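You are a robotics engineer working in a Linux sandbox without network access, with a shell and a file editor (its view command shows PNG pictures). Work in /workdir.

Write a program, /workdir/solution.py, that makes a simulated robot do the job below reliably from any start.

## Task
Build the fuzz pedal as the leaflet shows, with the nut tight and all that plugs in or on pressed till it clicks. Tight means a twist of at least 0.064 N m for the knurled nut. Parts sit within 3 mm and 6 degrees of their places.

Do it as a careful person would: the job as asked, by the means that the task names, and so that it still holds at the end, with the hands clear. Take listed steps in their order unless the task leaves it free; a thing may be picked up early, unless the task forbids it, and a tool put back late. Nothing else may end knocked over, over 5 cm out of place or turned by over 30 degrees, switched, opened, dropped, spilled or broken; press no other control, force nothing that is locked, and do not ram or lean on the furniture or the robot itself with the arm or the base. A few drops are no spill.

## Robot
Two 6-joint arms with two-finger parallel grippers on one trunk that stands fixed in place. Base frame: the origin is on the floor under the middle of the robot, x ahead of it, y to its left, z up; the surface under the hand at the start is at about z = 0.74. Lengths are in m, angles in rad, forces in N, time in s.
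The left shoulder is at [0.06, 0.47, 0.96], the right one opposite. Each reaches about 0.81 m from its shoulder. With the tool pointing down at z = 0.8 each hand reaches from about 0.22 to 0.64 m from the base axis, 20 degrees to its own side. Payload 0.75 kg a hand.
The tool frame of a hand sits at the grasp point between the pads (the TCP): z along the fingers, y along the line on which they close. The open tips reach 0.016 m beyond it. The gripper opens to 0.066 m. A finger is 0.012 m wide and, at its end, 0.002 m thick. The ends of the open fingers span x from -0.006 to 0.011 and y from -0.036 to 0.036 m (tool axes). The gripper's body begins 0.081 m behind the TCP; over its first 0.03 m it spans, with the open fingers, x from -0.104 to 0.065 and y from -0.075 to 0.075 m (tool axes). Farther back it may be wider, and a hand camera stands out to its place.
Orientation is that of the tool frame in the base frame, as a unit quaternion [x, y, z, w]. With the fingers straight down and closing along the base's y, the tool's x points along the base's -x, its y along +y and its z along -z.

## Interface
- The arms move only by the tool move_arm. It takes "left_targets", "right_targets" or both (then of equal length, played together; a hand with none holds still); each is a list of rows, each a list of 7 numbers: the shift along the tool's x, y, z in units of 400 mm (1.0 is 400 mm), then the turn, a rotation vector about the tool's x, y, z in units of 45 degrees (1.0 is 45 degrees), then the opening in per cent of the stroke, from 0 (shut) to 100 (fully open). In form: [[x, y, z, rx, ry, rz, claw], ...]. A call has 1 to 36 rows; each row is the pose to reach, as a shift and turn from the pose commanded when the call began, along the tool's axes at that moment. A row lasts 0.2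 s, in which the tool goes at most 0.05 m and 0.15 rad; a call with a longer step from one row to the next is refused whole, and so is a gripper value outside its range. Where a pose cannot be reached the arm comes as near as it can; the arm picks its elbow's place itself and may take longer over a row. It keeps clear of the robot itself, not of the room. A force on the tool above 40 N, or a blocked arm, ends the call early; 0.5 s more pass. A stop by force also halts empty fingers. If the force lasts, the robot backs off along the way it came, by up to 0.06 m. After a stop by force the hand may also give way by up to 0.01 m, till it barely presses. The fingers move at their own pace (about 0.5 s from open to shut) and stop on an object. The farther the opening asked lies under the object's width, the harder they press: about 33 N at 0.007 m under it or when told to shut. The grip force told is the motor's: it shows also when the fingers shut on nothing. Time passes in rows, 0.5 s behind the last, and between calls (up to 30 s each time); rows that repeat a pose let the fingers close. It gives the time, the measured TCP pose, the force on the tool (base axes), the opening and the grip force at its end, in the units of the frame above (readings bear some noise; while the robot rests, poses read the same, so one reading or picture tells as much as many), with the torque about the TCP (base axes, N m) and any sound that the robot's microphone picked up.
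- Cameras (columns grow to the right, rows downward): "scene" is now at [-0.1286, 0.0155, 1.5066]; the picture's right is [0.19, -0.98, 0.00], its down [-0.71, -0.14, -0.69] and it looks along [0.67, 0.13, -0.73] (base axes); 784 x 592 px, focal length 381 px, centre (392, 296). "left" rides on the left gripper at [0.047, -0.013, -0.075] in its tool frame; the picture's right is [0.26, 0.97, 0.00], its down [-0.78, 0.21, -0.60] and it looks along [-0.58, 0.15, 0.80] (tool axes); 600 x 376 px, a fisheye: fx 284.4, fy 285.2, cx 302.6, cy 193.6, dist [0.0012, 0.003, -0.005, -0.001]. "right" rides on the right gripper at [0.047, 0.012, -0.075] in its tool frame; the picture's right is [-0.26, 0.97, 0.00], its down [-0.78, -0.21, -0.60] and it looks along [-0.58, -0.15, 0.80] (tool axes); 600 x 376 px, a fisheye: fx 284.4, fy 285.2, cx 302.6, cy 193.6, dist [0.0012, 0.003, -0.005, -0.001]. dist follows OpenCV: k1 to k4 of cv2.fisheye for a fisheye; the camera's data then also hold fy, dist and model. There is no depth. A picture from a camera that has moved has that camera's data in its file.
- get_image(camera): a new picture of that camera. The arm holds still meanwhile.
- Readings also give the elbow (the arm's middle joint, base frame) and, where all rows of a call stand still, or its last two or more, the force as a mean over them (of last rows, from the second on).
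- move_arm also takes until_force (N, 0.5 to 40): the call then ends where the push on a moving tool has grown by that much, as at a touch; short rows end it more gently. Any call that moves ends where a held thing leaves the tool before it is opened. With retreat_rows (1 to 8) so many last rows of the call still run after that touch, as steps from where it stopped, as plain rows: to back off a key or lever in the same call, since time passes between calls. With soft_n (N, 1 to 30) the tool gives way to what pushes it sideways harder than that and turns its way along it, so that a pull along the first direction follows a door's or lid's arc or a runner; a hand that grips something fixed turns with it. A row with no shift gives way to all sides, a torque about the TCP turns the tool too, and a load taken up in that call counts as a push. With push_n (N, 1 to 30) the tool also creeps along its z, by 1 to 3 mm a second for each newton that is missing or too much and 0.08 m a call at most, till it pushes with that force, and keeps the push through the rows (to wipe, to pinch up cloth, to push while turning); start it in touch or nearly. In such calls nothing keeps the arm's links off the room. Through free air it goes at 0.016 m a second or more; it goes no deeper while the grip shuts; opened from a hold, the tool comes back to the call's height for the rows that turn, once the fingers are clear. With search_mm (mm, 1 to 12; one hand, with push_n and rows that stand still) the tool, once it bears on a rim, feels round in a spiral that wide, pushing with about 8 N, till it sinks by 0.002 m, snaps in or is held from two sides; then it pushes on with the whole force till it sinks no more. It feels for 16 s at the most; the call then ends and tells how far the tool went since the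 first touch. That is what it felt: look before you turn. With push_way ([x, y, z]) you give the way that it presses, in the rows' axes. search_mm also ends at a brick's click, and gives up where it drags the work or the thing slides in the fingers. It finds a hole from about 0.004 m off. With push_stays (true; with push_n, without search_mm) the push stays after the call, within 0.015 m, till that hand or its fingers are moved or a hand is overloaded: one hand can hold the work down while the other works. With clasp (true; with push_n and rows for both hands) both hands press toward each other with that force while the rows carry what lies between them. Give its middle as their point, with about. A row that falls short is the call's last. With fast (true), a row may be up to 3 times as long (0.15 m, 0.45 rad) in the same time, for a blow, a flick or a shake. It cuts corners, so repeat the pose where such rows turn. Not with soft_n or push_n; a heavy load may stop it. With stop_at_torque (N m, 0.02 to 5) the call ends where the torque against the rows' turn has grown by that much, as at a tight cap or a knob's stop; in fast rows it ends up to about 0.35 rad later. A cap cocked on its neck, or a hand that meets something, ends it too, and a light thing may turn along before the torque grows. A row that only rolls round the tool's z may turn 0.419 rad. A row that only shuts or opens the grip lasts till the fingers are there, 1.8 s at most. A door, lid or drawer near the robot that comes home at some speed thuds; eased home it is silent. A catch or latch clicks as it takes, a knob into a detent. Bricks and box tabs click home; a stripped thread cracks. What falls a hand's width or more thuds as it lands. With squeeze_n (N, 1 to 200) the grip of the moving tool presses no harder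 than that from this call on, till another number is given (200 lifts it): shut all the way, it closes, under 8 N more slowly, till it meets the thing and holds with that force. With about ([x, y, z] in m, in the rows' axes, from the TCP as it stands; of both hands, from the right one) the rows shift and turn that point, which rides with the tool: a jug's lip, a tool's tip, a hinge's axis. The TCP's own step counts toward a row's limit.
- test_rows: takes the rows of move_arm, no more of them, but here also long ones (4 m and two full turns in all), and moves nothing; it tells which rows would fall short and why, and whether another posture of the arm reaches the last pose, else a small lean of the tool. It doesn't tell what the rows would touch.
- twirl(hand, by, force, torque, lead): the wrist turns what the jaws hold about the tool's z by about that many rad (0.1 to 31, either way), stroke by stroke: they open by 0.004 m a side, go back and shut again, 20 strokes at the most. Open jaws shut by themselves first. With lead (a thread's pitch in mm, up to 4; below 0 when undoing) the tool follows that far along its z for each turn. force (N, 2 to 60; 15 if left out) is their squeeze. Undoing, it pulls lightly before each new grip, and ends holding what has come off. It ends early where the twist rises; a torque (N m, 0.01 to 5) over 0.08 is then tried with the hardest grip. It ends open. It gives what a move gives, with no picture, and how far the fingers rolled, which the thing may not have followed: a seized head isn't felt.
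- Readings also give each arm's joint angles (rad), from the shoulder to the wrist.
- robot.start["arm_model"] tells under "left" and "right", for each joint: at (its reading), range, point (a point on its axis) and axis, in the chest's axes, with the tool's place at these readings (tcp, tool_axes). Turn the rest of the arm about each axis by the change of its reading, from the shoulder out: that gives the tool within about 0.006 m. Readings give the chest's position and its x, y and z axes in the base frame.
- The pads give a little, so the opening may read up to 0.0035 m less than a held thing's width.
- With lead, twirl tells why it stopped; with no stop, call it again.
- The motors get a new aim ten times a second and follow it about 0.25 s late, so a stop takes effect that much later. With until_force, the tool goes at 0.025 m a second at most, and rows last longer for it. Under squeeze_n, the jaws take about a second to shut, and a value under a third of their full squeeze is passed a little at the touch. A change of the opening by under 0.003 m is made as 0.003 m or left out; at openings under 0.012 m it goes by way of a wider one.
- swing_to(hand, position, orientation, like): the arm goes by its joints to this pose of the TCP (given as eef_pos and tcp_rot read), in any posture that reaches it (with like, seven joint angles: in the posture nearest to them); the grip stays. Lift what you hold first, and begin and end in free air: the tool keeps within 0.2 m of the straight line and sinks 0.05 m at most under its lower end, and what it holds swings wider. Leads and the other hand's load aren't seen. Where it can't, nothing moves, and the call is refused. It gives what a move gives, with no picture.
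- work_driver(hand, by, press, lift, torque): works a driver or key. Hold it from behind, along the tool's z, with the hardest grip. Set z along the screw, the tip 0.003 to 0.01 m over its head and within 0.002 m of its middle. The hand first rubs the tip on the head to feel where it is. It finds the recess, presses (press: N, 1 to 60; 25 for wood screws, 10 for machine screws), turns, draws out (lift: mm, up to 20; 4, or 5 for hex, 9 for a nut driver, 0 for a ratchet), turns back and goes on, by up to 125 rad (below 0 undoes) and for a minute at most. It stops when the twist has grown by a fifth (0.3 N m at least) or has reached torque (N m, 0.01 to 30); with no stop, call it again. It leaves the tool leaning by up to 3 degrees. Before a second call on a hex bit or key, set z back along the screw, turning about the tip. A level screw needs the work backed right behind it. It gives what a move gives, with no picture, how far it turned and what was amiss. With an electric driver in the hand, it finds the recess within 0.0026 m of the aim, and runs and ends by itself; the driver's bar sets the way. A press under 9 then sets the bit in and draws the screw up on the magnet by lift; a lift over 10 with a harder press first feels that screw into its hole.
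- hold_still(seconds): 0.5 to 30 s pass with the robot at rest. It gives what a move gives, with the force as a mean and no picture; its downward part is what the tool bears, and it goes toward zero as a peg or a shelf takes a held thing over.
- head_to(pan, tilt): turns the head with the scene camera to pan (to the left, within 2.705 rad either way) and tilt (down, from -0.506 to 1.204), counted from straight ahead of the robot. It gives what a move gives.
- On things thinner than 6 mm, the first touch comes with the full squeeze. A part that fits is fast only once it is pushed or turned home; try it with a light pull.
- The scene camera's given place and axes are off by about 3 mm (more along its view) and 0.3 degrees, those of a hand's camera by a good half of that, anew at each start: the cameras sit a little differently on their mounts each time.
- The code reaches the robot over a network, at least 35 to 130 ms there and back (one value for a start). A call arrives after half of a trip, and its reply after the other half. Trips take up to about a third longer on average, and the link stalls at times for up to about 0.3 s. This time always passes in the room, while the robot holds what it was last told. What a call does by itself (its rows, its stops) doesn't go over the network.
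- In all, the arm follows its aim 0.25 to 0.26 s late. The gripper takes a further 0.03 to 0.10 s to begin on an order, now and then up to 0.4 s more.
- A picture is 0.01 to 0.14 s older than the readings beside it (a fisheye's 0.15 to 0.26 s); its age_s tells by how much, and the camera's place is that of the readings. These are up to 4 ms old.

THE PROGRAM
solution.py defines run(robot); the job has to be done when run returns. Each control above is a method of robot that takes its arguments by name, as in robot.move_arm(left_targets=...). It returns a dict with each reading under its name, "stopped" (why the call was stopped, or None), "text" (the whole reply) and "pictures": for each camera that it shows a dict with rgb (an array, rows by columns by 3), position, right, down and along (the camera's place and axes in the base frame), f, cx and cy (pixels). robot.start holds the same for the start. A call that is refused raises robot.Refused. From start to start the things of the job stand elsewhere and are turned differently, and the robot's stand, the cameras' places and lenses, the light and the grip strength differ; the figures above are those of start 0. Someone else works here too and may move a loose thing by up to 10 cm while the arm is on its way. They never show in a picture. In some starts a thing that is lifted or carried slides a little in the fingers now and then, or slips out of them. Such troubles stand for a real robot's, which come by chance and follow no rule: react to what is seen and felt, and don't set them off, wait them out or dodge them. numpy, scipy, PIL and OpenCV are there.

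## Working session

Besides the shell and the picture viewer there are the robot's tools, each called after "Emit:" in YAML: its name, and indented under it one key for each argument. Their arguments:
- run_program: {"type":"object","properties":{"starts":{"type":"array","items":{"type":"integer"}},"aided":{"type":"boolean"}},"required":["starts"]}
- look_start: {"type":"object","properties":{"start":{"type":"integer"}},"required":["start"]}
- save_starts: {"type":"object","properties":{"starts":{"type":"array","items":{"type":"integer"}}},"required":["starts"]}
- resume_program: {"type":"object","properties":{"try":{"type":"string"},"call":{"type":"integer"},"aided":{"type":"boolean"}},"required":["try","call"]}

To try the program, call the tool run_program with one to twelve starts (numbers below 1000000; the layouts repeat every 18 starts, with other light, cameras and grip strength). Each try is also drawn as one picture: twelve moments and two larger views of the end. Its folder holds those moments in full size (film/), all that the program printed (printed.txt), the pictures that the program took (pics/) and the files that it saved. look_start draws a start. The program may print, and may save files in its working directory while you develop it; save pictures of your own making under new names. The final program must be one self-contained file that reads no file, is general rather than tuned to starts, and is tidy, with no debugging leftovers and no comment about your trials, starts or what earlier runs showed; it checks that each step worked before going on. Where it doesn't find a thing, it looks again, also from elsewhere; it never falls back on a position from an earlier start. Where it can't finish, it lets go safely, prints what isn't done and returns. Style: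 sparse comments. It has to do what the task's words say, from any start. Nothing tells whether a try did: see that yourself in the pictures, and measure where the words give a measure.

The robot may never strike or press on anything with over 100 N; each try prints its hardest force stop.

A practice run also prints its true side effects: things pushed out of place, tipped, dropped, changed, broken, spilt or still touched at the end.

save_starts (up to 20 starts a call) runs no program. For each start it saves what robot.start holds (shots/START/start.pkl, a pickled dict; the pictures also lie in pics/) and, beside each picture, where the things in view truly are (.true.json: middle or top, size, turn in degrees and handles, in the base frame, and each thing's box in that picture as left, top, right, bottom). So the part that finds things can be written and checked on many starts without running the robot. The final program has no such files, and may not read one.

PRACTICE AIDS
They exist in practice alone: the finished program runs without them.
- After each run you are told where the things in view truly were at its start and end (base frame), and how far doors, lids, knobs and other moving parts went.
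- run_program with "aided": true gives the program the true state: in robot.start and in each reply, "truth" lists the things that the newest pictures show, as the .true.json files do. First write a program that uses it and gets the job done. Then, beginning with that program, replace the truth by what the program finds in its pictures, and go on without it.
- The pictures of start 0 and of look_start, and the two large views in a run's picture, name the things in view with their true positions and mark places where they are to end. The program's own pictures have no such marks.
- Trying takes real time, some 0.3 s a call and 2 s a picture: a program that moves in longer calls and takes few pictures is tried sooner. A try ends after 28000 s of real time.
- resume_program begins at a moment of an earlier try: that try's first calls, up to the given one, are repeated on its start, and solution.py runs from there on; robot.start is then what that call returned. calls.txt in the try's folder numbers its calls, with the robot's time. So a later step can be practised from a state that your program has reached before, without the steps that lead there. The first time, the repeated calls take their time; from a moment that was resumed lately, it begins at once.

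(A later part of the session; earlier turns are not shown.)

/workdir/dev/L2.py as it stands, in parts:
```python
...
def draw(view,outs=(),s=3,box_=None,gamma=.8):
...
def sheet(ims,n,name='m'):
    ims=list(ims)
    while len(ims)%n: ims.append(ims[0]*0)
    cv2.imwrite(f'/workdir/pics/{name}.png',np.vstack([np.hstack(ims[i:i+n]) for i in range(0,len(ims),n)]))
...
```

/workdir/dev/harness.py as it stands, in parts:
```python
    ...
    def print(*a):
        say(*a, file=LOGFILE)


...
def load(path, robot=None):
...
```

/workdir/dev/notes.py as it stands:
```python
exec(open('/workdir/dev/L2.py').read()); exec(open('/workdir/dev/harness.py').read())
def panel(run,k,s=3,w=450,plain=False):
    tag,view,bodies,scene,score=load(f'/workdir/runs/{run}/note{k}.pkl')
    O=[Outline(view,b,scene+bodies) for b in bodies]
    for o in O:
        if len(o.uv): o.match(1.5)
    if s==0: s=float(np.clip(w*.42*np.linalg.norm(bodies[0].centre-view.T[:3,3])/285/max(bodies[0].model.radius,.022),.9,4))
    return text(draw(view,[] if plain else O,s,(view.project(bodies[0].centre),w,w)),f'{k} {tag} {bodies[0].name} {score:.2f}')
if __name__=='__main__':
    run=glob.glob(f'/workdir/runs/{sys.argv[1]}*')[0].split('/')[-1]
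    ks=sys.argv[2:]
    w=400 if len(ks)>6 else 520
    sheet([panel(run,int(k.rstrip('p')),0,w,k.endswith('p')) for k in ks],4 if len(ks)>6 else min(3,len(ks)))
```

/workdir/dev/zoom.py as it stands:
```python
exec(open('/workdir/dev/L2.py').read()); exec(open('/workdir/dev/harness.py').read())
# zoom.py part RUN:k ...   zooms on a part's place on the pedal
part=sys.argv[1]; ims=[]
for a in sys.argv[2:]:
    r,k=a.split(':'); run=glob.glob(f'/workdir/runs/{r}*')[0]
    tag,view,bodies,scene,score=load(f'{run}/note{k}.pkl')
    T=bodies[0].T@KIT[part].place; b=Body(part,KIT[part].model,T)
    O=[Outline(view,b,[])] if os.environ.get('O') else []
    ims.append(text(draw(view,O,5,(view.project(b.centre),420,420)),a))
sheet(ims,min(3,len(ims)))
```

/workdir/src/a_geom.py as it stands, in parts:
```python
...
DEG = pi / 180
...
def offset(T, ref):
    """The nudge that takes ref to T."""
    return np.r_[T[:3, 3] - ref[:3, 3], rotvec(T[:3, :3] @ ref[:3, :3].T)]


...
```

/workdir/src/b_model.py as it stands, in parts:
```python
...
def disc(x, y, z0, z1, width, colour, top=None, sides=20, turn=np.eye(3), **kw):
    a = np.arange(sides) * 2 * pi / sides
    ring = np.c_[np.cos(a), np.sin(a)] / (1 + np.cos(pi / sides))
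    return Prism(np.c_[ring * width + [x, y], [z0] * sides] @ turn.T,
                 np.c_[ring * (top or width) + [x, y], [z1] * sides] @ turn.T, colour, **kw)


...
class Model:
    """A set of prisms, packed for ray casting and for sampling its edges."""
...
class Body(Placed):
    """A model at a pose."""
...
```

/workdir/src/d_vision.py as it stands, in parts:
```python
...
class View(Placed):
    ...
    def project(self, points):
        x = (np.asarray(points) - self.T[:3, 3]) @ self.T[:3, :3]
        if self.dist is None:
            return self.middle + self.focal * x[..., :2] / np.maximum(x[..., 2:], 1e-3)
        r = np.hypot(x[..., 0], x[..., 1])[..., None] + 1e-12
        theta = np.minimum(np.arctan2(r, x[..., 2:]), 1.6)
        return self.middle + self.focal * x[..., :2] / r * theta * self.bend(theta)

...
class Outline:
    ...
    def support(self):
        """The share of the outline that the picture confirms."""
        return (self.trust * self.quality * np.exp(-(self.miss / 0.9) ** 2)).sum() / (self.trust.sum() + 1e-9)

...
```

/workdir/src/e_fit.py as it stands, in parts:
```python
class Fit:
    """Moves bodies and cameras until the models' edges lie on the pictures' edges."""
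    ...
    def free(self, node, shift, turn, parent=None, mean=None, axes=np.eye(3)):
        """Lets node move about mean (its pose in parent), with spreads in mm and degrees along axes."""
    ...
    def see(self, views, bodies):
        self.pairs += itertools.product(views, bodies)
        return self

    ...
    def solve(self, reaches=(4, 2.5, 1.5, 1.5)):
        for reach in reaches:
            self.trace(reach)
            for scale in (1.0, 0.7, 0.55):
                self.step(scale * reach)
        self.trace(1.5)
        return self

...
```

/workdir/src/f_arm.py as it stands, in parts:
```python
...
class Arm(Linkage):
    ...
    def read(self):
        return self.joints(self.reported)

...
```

```bash
cd /workdir && cat runs/043*/log.txt | cut -c1-220; ls start0 start0/*; ls shots | head -30
```

```text
===== cap
  note 0 locate cap score 0.63 d [-0.3   1.05  0.06] [-0.1   0.23 -0.89]
take right cap miss [-0.61  0.38  0.73] tilt 0
gap 0.0207 0.021 32.7 miss [-1.63  0.85  1.43]
  note 1 inspect True cap score 0.55 d [-0.1   0.02 -0.05] [-0.06 -0.07  0.26]
  note 2 inspect True cap score 0.43 d [-0.04  0.03 -0.03] [-0.08  0.24 -0.14]
  note 3 sight base score 0.66 d [ 0.61 -0.32  0.11] [ 0.46 -0.45 -0.04]
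      load on pedal [-4.06  3.69 14.54  1.22  1.9   0.17]
  note 4 inspect True cap score 0.39 d [-0.09  0.02 -0.03] [-0.12  0.07 -0.16]
  note 5 sight base score 0.65 d [ 0.15 -0.51  0.01] [-0.08  0.27 -0.24]
      load on pedal [ 1.1  -1.26 20.66 -0.85 -0.43 -0.12]
ENTER [1.18 0.42 9.93] [0.71 1.7  4.8 ] [-2.6 -1.1  7.3]
PRESS 8 [0.32 1.42 4.33] [-1.1 -0.7 12. ]
   [786 move_arm] heard: snap, snap
PRESS 14 [-0.5   0.98  2.25] [-1.7 -0.1 15.8]
let go 0.0316 0.1
  note 6 done base score 0.00 d [0. 0. 0.] [0. 0. 0.]
[('pedal cover', [0.745, 0.775], 67.0, 0), ('foot switch', [0.756, 0.797], 67.0, 0), ('switch topper', [0.791, 0.803], -145.0, 0)]
== checkpoint 790 cap t=1266.8 real=15
===== blue knob
  note 7 locate blue knob score 0.73 d [ 0.17 -0.83 -0.27] [-0.23 -0.86  4.27]
take left blue knob miss [-0.11 -1.42 -0.  ] tilt 29
gap 0.0162 0.0182 33.1 miss [-1.41  0.17 -1.23]
   slid? 0.62 0.7 [-3.43  0.54  1.6  -0.95 -0.84  2.9 ]
  note 8 inspect False blue knob score 0.70 d [-3.43  0.54  1.6 ] [-0.95 -0.84  2.9 ]
   slid? 0.65 0.72 [-3.22  0.59  1.   -1.39 -1.46  2.96]
  note 9 inspect False blue knob score 0.72 d [-3.22  0.59  1.  ] [-1.39 -1.46  2.96]
put [-3.98 -1.35  0.49] [ 0.2 -0.6  4.1] tilt 27
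let go 0.0272 0.0
  note 10 locate blue knob score 0.62 d [-2.34  0.41 -0.06] [-0.63 -0.19 -6.47]
take right blue knob miss [0.66 0.3  1.44] tilt 1
gap 0.0174 0.0182 33.3 miss [1.24 1.33 2.02]
  note 11 inspect True blue knob score 0.68 d [-1.22 -0.32 -0.03] [-0.2  -0.32  0.5 ]
  note 12 inspect True blue knob score 0.51 d [-1.13 -0.31 -0.03] [-0.21 -0.25  0.3 ]
  note 13 sight base score 0.60 d [-1.18  1.2  -0.77] [ 0.29 -0.44  0.03]
      load on pedal [-2.9  -1.19 24.39  0.17  1.1  -0.21]
  note 14 inspect True blue knob score 0.51 d [-1.15 -0.31 -0.03] [-0.25 -0.31  0.38]
  note 15 sight base score 0.62 d [ 0.01 -0.09  0.3 ] [-0.03  0.03  0.11]
      load on pedal [ 0.27 -1.35 21.72  0.07  0.15 -0.12]
   [820 move_arm] heard: pop
ENTER [-0.56  0.3  13.84] [-0.4  -0.27 -0.54] [-1.  -0.2  3.1]
PRESS 8 [-0.28  0.18 -1.25] [ 0.5  0.6 11.7]
   [822 move_arm] heard: snap, snap
PRESS 14 [-0.17  0.83 -2.25] [ 0.6  2.2 15.3]
let go 0.0283 0.1
  note 16 done base score 0.00 d [0. 0. 0.] [0. 0. 0.]
[('pedal cover', [0.745, 0.775], 67.0, 0), ('foot switch', [0.756, 0.797], 67.0, 0), ('blue knob', [0.777, 0.793], 65.0, 0), ('switch topper', [0.791, 0.803], -145.0, 0)]
== checkpoint 826 blue knob t=1330.3 real=42
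===== yellow knob
  note 17 locate yellow knob score 0.74 d [-0.08  0.71 -0.08] [-0.75 -0.07 -2.98]
take right yellow knob miss [1.23 0.94 2.66] tilt 1
gap 0.0174 0.0182 32.9 miss [1.57 0.77 2.66]
  note 18 inspect True yellow knob score 0.63 d [ 0.14 -0.41  0.  ] [-0.56 -0.25 -0.21]
  note 19 inspect True yellow knob score 0.55 d [ 0.23 -0.52 -0.01] [-0.59 -0.08 -0.02]
  note 20 sight base score 0.53 d [1.   0.25 0.03] [-0.23 -0.4   0.16]
      load on pedal [-3.12 -0.46 24.05  0.76  0.79 -0.56]
  note 21 inspect True yellow knob score 0.60 d [ 0.36 -0.53 -0.02] [-0.63  0.09 -0.07]
  note 22 sight base score 0.57 d [-0.29 -0.18  0.1 ] [ 0.01  0.04 -0.01]
      load on pedal [-0.65 -1.28 20.73 -0.04  0.44  0.01]
ENTER [ 0.67 -0.08 14.47] [1.79 2.8  8.32] [-2.  -2.4 11.6]
PRESS 8 [1.66 2.92 8.1 ] [-0.1  0.5 13.6]
PRESS 14 [1.63 2.78 7.57] [-0.8 -2.1 18.2]
PRESS 20 [1.41 1.93 4.1 ] [ 2.4  1.9 18.7]
   [846 move_arm] heard: pop
PRESS 26 [-0.5   0.71 -3.23] [ 3.9  5.6 23.9]
  note 23 inspect True yellow knob score 0.58 d [-1.46 -0.46 -0.07] [-0.15  0.12  0.18]
  note 24 sight base score 0.57 d [ 0.34 -0.05 -0.19] [-0.14 -0.01  0.07]
      load on pedal [ 3.58  1.68 27.4  -0.44 -0.67 -0.38]
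  note 25 inspect True yellow knob score 0.55 d [-1.47 -0.45 -0.06] [-0.14  0.16  0.1 ]
  note 26 sight base score 0.53 d [-0.33  0.15  0.26] [0.2  0.02 0.02]
      load on pedal [ 0.36  1.19 20.11 -0.    0.05 -0.13]
ENTER [ 0.14  0.36 12.69] [2.01 3.81 8.  ] [-0.5 -0.8  7.8]
PRESS 8 [1.74 4.04 7.69] [-0.4 -0.5 10.4]
PRESS 14 [1.64 4.14 7.49] [-1.7 -1.6 16.3]
PRESS 20 [1.55 4.37 7.09] [ 1.7  2.1 19.6]
   [860 move_arm] heard: snap
PRESS 26 [-0.03  1.89 -3.32] [ 4.3  5.9 20.5]
let go 0.0283 0.1
  note 27 done base score 0.00 d [0. 0. 0.] [0. 0. 0.]
[('pedal cover', [0.745, 0.775], 67.0, 0), ('foot switch', [0.756, 0.797], 67.0, 0), ('yellow knob', [0.772, 0.797], -25.0, 91), ('switch topper', [0.791, 0.803], -145.0, 0)]
== checkpoint 864 yellow knob t=1389.6 real=77
===== red knob
  note 28 locate red knob score 0.75 d [ 0.65  0.28 -0.08] [ 0.61 -0.33  3.88]
take right red knob miss [ 1.27  0.28 -0.39] tilt 6
gap 0.0168 0.0182 32.9 miss [1.55 0.8  0.19]
  note 29 inspect True red knob score 0.61 d [-0.    0.05  0.06] [ 0.17 -0.79  0.13]
  note 30 inspect True red knob score 0.44 d [0.21 0.08 0.04] [ 0.07 -0.35  0.27]
  note 31 sight base score 0.53 d [-0.8   0.24 -1.11] [0.28 1.33 0.08]
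      load on pedal [-1.04  0.92 26.64 -1.71 -0.72 -0.47]
  note 32 inspect True red knob score 0.40 d [0.17 0.1  0.05] [ 0.01 -0.41  0.2 ]
  note 33 sight base score 0.52 d [-0.21  0.01  0.49] [-0.07  0.29  0.01]
      load on pedal [-0.41  0.61 18.91  0.04  0.03  0.4 ]
   [879 move_arm] heard: pop
ENTER [ 0.51  0.43 14.74] [ 1.32  1.08 11.24] [-3.  -4.8 16.2]
PRESS 8 [-0.2   0.49 10.1 ] [-1.4 -1.8 10.7]
PRESS 14 [-3.02  0.63  8.61] [-0.1 -0.8 16.2]
PRESS 20 [-3.5   0.47  8.07] [ 1.3 -0.8 22.7]
PRESS 26 [-3.9   0.59  7.48] [ 4.1  0.5 24. ]
  note 34 inspect True red knob score 0.47 d [-1.69  0.11 -0.03] [0.2  0.13 0.09]
  note 35 sight base score 0.52 d [ 0.16 -0.02  0.01] [-0.4  -0.09 -0.  ]
      load on pedal [-0.38  2.98 28.99 -0.01 -0.89  0.04]
   slid? 0.28 0.58 [ 0.23 -0.26  0.6  -0.54 26.15 -1.56]
  note 36 inspect False red knob score 0.58 d [ 0.23 -0.26  0.6 ] [-0.54 26.15 -1.56]
fitting the red knob: the red knob has slid in the fingers
  note 37 inspect True red knob score 0.50 d [-1.86  0.06 -0.04] [ 0.05  0.46 -0.31]
put [-0.52 -1.38 -0.4 ] [0.8 1.9 9.5] tilt 6
let go 0.0283 0.0
  note 38 locate red knob score 0.76 d [-1.35 -2.85 -0.08] [ 0.55 -0.71 16.21]
take right red knob miss [-0.29  0.63 -0.51] tilt 1
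gap 0.0168 0.0182 32.9 miss [-0.22  0.94  0.18]
  note 39 inspect True red knob score 0.60 d [-0.17  0.06  0.07] [ 0.   -0.59  0.02]
  note 40 inspect True red knob score 0.38 d [-0.06  0.08  0.07] [-0.01 -0.59  0.09]
  note 41 sight base score 0.48 d [-0.68 -0.5  -0.57] [-0.39  0.48  0.04]
      load on pedal [-1.78  1.97 25.51 -0.06 -0.38  0.09]
  note 42 inspect True red knob score 0.40 d [0.13 0.09 0.03] [-0.08 -0.17  0.17]
  note 43 sight base score 0.47 d [ 0.18 -0.43  0.29] [-0.1  -0.05 -0.12]
      load on pedal [-0.46  1.44 19.49 -0.2  -0.08  0.12]
AGAIN [ 1.27 -1.57 14.85]
  note 44 inspect True red knob score 0.37 d [0.09 0.1  0.05] [-0.03 -0.18  0.  ]
  note 45 sight base score 0.47 d [-0.44 -0.06  0.19] [ 0.05 -0.02 -0.12]
      load on pedal [-0.49 -0.48 26.11  0.09  0.01  0.26]
  note 46 inspect True red knob score 0.35 d [0.02 0.11 0.06] [-0.07 -0.33  0.04]
  note 47 sight base score 0.47 d [-0.08  0.3  -0.29] [-0.03  0.18  0.03]
      load on pedal [ 0.46 -0.01 22.03 -0.01 -0.12  0.21]
AGAIN [ 1.41  0.18 14.82]
  note 48 inspect True red knob score 0.35 d [-0.05  0.05  0.06] [-0.02 -0.42  0.13]
  note 49 sight base score 0.50 d [ 0.05 -0.25  0.45] [ 0.05 -0.16 -0.08]
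      load on pedal [-0.12  1.14 26.86  0.27 -0.08 -0.28]
  note 50 inspect True red knob score 0.38 d [0.06 0.08 0.05] [ 0.03 -0.36  0.04]
  note 51 sight base score 0.48 d [ 0.34  0.01 -0.38] [-0.1   0.07  0.07]
      load on pedal [-0.89  0.75 19.89 -0.09  0.19 -0.02]
ENTER [ 0.43  0.28 14.87] [ 0.88  1.02 11.18] [-2.8 -3.5 18.6]
PRESS 8 [-3.03  0.23  9.87] [-1.  -0.4  9.6]
PRESS 14 [-3.38  0.42  8.99] [ 0.4  1.4 16.1]
PRESS 20 [-3.55  0.45  8.7 ] [ 1.4  2.  21.9]
PRESS 26 [-4.    0.24  8.02] [-0.6  0.6 24.7]
  note 52 inspect True red knob score 0.48 d [-1.68  0.22 -0.  ] [ 0.07  0.07 -0.  ]
  note 53 sight base score 0.50 d [1.   1.06 0.42] [ 0.97 -1.02 -0.22]
      load on pedal [-2.7   2.09 27.75  0.25  1.06  0.33]
  note 54 inspect True red knob score 0.48 d [-1.54  0.11 -0.02] [0.13 0.08 0.04]
  note 55 sight base score 0.49 d [ 0.05 -0.09  0.06] [ 0.04  0.15 -0.15]
      load on pedal [ 0.15  0.76 21.41 -0.18 -0.12  0.03]
ENTER [ 0.11  1.06 14.9 ] [ 2.92  1.92 11.62] [-2.1 -3.1 13.1]
PRESS 8 [ 3.03  1.87 11.12] [-0.5  0.3 11.4]
PRESS 14 [ 2.81  1.32 10.72] [ 0.1  0.6 19. ]
PRESS 20 [ 2.6   1.22 10.42] [ 2.3  2.6 23.5]
PRESS 26 [ 2.64  1.24 10.23] [ 1.2  2.1 27.8]
   slid? 0.06 0.57 [-1.22 -0.1  -0.85  0.84  9.22 -1.42]
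  note 56 inspect False red knob score 0.57 d [-1.22 -0.1  -0.85] [ 0.84  9.22 -1.42]
fitting the red knob: the red knob has slid in the fingers
   slid? 0.56 0.76 [-1.11 -0.12 -0.16  0.23 15.58 -0.86]
  note 57 inspect False red knob score 0.76 d [-1.11 -0.12 -0.16] [ 0.23 15.58 -0.86]
put [-1.44  0.5   2.04] [-3.3 -3.1  0.4] tilt 1
let go 0.0274 0.1
  note 58 on base score 0.00 d [0. 0. 0.] [0. 0. 0.]
     [('pe', 0.76, 67.0, 0), ('fo', 0.777, 67.0, 0), ('kn', 0.782, -144.0, 0)]
start0:
pics

start0/pics:
000_left.json
000_left.png
000_right.json
000_right.png
000_scene.json
000_scene.png
0
1
10
11
12
13
14
15
16
17
2
3
4
5
6
7
8
9
```

```bash
cd /workdir && export OMP_NUM_THREADS=1 && python3 dev/notes.py 043 14 15 21 22 25 26; cat shots/14/*/*.true.json 2>/dev/null | head -0; ls shots/14 shots/14/* | head; python3 - <<'E'
import json,glob
f=glob.glob('/workdir/shots/14/**/*scene.true.json',recursive=True)[0]
for t in json.load(open(f)) if isinstance(json.load(open(f)),list) else json.load(open(f)).items(): print(str(t)[:330])
E
```

```text
shots/14/start.pkl

shots/14:
pics
start.pkl

shots/14/pics:
000_left.json
000_left.png
000_left.true.json
('time_s', 0.0)
('things', [{'name': 'pedal base', 'centre': [0.448, -0.029, 0.75], 'size': [0.06, 0.146, 0.02], 'yaw': -95.0, 'tilt': 0, 'foot_top_z': [0.74, 0.76], 'box': [421, 326, 454, 380]}, {'name': 'pedal cover', 'centre': [0.45, -0.141, 0.755], 'size': [0.06, 0.146, 0.03], 'yaw': -92.0, 'tilt': 0, 'foot_top_z': [0.74, 0.77], 'box': [473
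```

View /workdir/pics/m.png

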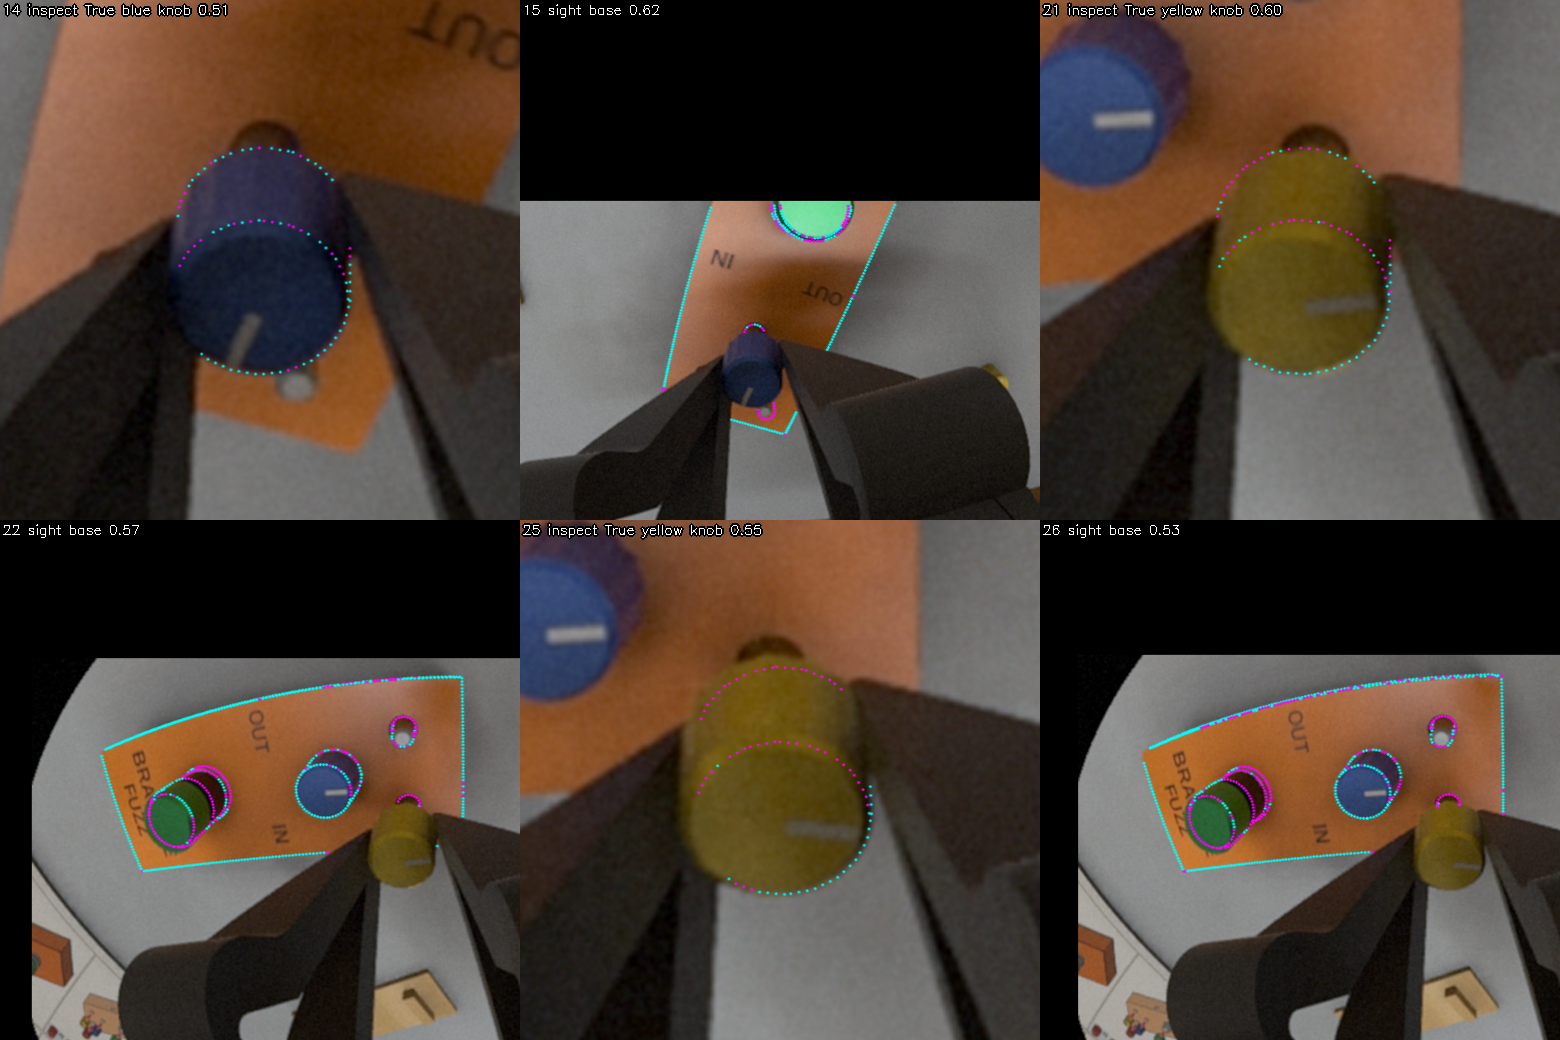

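```bash
cd /workdir && export OMP_NUM_THREADS=1 && python3 - <<'E'
import json,glob
for s in (14,3,5):
  f=glob.glob(f'/workdir/shots/{s}/**/*scene.true.json',recursive=True)[0]
  for t in json.load(open(f))['things']:
    if s==14 or 'knob' in t['name']: print(t['name'],t['size'],t['tilt'],t['foot_top_z'],{k:v for k,v in t.items() if k not in ('name','size','tilt','foot_top_z','box','centre','yaw')})
E
cat dev/L2.py; python3 dev/notes.py 043 17p 18p 28p 29p 38p 57p
```

```text
pedal base [0.06, 0.146, 0.02] 0 [0.74, 0.76] {}
pedal cover [0.06, 0.146, 0.03] 0 [0.74, 0.77] {}
switch washer [0.022, 0.021, 0.002] 0 [0.753, 0.755] {}
circuit board [0.052, 0.105, 0.006] 0 [0.753, 0.759] {}
pedal battery [0.048, 0.026, 0.017] 0 [0.74, 0.757] {}
transistor [0.01, 0.01, 0.014] 93 [0.74, 0.75] {}
transistor [0.01, 0.01, 0.014] 93 [0.74, 0.75] {}
white jack socket [0.021, 0.015, 0.015] 0 [0.74, 0.755] {}
black jack socket [0.021, 0.015, 0.015] 0 [0.74, 0.755] {}
red potentiometer [0.016, 0.016, 0.034] 90 [0.74, 0.756] {}
yellow potentiometer [0.016, 0.016, 0.034] 90 [0.74, 0.756] {}
blue potentiometer [0.016, 0.016, 0.034] 90 [0.74, 0.756] {}
foot switch [0.017, 0.017, 0.041] 98 [0.736, 0.759] {}
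knurled nut [0.021, 0.02, 0.008] 0 [0.74, 0.748] {}
red knob [0.019, 0.019, 0.016] 0 [0.74, 0.756] {}
yellow knob [0.019, 0.019, 0.016] 0 [0.74, 0.756] {}
red knob [0.019, 0.019, 0.016] 0 [0.74, 0.756] {}
yellow knob [0.019, 0.019, 0.016] 0 [0.74, 0.756] {}
red knob [0.019, 0.019, 0.016] 0 [0.74, 0.756] {}
yellow knob [0.019, 0.019, 0.016] 0 [0.74, 0.756] {}
import pickle,json,sys,time,os,glob
for f in sorted(glob.glob('/workdir/src/*.py')): exec(compile(open(f).read(),f,'exec'))
np.set_printoptions(precision=2,suppress=True,linewidth=200)
def draw(view,outs=(),s=3,box_=None,gamma=.8):
    im=cv2.resize((255*(np.clip(view.raw*view.balance,0,255)[:,:,::-1]/255)**gamma).astype('u1'),None,fx=s,fy=s,interpolation=cv2.INTER_CUBIC)
    for o in outs:
        if o.view is not view: continue
        for i,uv in enumerate(o.uv):
            good=o.quality[i]*np.exp(-(o.miss[i]/.9)**2)>.4 if hasattr(o,'miss') else 1
            cv2.circle(im,tuple(((uv+.5)*s*16-8).astype(int)),12,(255,255,0) if good else (255,0,255),-1,cv2.LINE_AA,4)
    if box_ is not None:
        (cx,cy),w,h=box_; M=np.float32([[1,0,w/2-cx*s],[0,1,h/2-cy*s]]); im=cv2.warpAffine(im,M,(w,h))
    return im
def text(im,t,y=14): cv2.putText(im,t,(2,y),0,.45,(0,0,0),3); cv2.putText(im,t,(2,y),0,.45,(255,255,255)); return im
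def sheet(ims,n,name='m'):
    ims=list(ims)
    while len(ims)%n: ims.append(ims[0]*0)
    cv2.imwrite(f'/workdir/pics/{name}.png',np.vstack([np.hstack(ims[i:i+n]) for i in range(0,len(ims),n)]))
def toolT(r,h): return pose(r[h+'_eef_pos'],Rotation.from_quat(r[h+'_tcp_rot']).as_matrix())
def short(n): return n.replace('pedal ','').replace('circuit ','').replace(' socket','').replace('potentiometer','pot').replace('foot ','').replace('switch washer','washer').replace('knurled ','').replace('switch topper','cap')
def truths(things):
    out={}
    for t in things:
        n=short(t['name']); k='transistor 1' if n=='transistor' else n
        if k not in KIT: continue
        R=rot_z(t['yaw']*DEG+(pi if n=='white jack' else 0))@rot_y(t['tilt']*DEG)
        T=pose(np.array(t['centre'])-R@KIT[k].model.centre,R)
        if t['tilt']==0: T[2,3]=t['foot_top_z'][0]
        out[(n,tuple(t['centre']))]=(k,T)
    return list(out.values())
NOM={'left':pose([0.04705, -0.01248, -0.07482],rot([-0.54407, -0.41858, 1.26354])),'right':pose([0.04716, 0.01247, -0.07579],rot([-0.4485, -0.58223, 1.75981]))}
def loadsurvey(run):
    P=[x for x in pickle.load(open(f'/workdir/runs/{run}/survey.pkl','rb')) if x[0]!='scene']
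    A={h:Linkage(h,NOM[h]) for h in HANDS}; V=[]; things=[]
    for c,p,r in P:
        k=sum(v.arm is A[c] for v in V)
        V.append(A[c].view(p,A[c].joints(View(p).T@inv(NOM[c])),.066*({10:.55,11:.22}.get(k,1)))); things+=r.get('truth',[])
    return A,V,truths(things)
RUNS=['008_start3','008_start6','008_start8']+[f'009_start{n}' for n in range(101,107)]
```

View /workdir/pics/m.png

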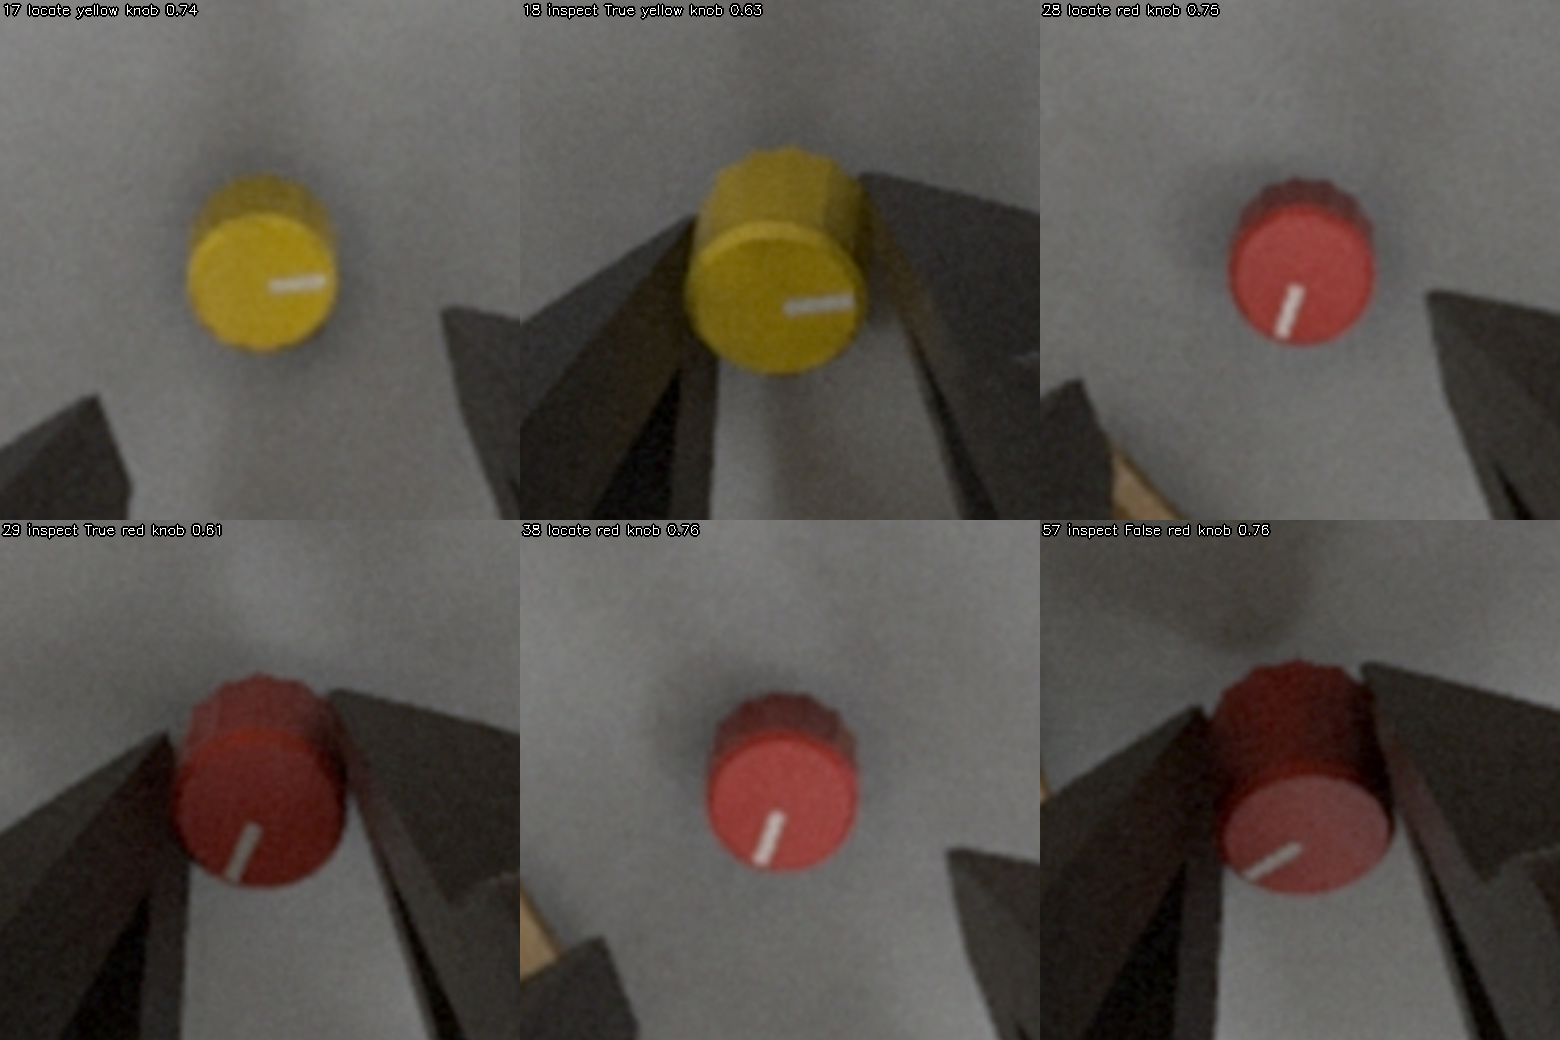

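```bash
cd /workdir && export OMP_NUM_THREADS=1 && python3 dev/zoom.py "yellow knob" 043:16 043:27 043:31 043:41 043:53 043:58
```

```text
(no output)
```

View /workdir/pics/m.png

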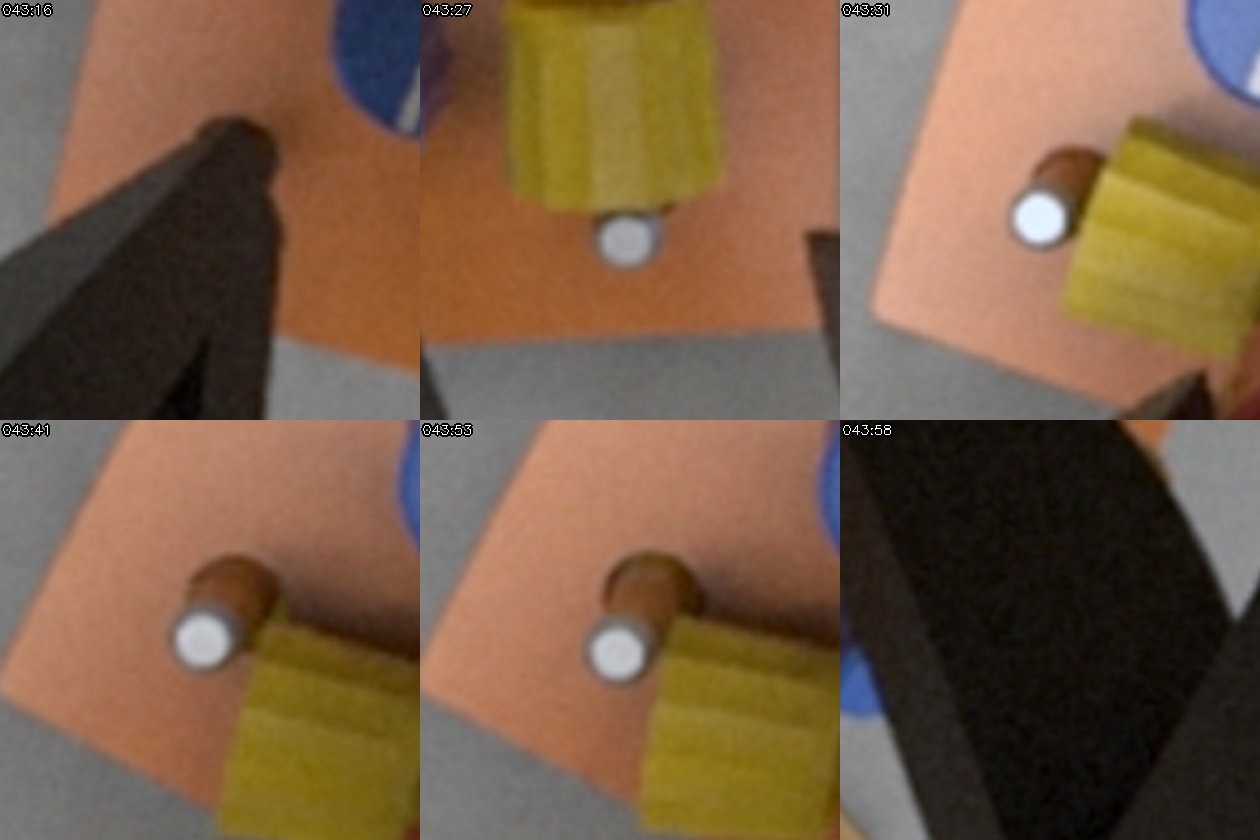

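```bash
cd /workdir && export OMP_NUM_THREADS=1 && cat > dev/kn.py <<'E'
exec(open('/workdir/dev/L2.py').read()); exec(open('/workdir/dev/harness.py').read())
run=glob.glob('/workdir/runs/043*')[0]
N=[load(f'{run}/note{k}.pkl') for k in (7,10,17,28,38,11,18,29,39,14,21)]
def model(c,d0,d1,h,d2):
    return Model([disc(0,0,0,h,d0,c,top=d1,sides=24,creases=True),disc(0,0,h,16,d1,c,top=d2,sides=24,creases=True)])
def score(p,show=False):
    S=[];ims=[];D=[]
    for tag,view,bodies,scene,sc in N:
        b=Body(bodies[0].name,model(bodies[0].name.split()[0],*p),bodies[0].T)
        f=Fit(scene).free(b,[2,2,0.3],[1.5,1.5,1]).see([view],[b]).solve((4,2.5,1.5))
        S.append(f.support()); D.append(offset(b.T,bodies[0].T)*np.repeat([1e3,1/DEG],3))
        if show: ims.append(draw(view,f.outlines,5,(view.project(b.centre),380,380)))
    if show: sheet(ims,4); print(np.array(D))
    return np.mean(S)
p=np.array([18.6,17.2,15,15.6]); best=score(p)
for it in range(2):
  for i,st in enumerate((.2,.2,.25,.3)):
    for s in (1,-1):
        while True:
            q=p.copy(); q[i]+=s*st
            if q[2]>15.8: break
            v=score(q)
            if v>best: best,p=v,q
            else: break
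  print(p,best)
score(p,True)
E
python3 dev/kn.py
```

```text
[18.2  16.6  15.75 15.6 ] 0.6701933316166385
[18.6  16.6  15.75 15.6 ] 0.6742581628659278
[[ 0.54 -0.25 -0.14 -0.87 -1.73 -0.36]
 [-0.04 -0.28 -0.08 -1.29 -0.36  0.04]
 [ 0.01 -0.41 -0.01 -2.02  0.1  -0.01]
 [ 0.1   0.24 -0.03  0.99 -0.25 -0.07]
 [ 0.13  0.26 -0.02  0.87 -0.49  0.06]
 [-0.01 -0.15  0.   -0.02 -0.04 -0.14]
 [ 0.32 -0.24 -0.02 -1.25 -2.09 -0.01]
 [ 0.13  0.39 -0.13  1.55 -0.66  0.14]
 [ 0.01  0.65 -0.2   2.86  0.01  0.05]
 [-0.13 -0.1   0.01 -0.42  0.21 -0.27]
 [-0.13  0.31 -0.03  1.15  0.81 -0.02]]
```

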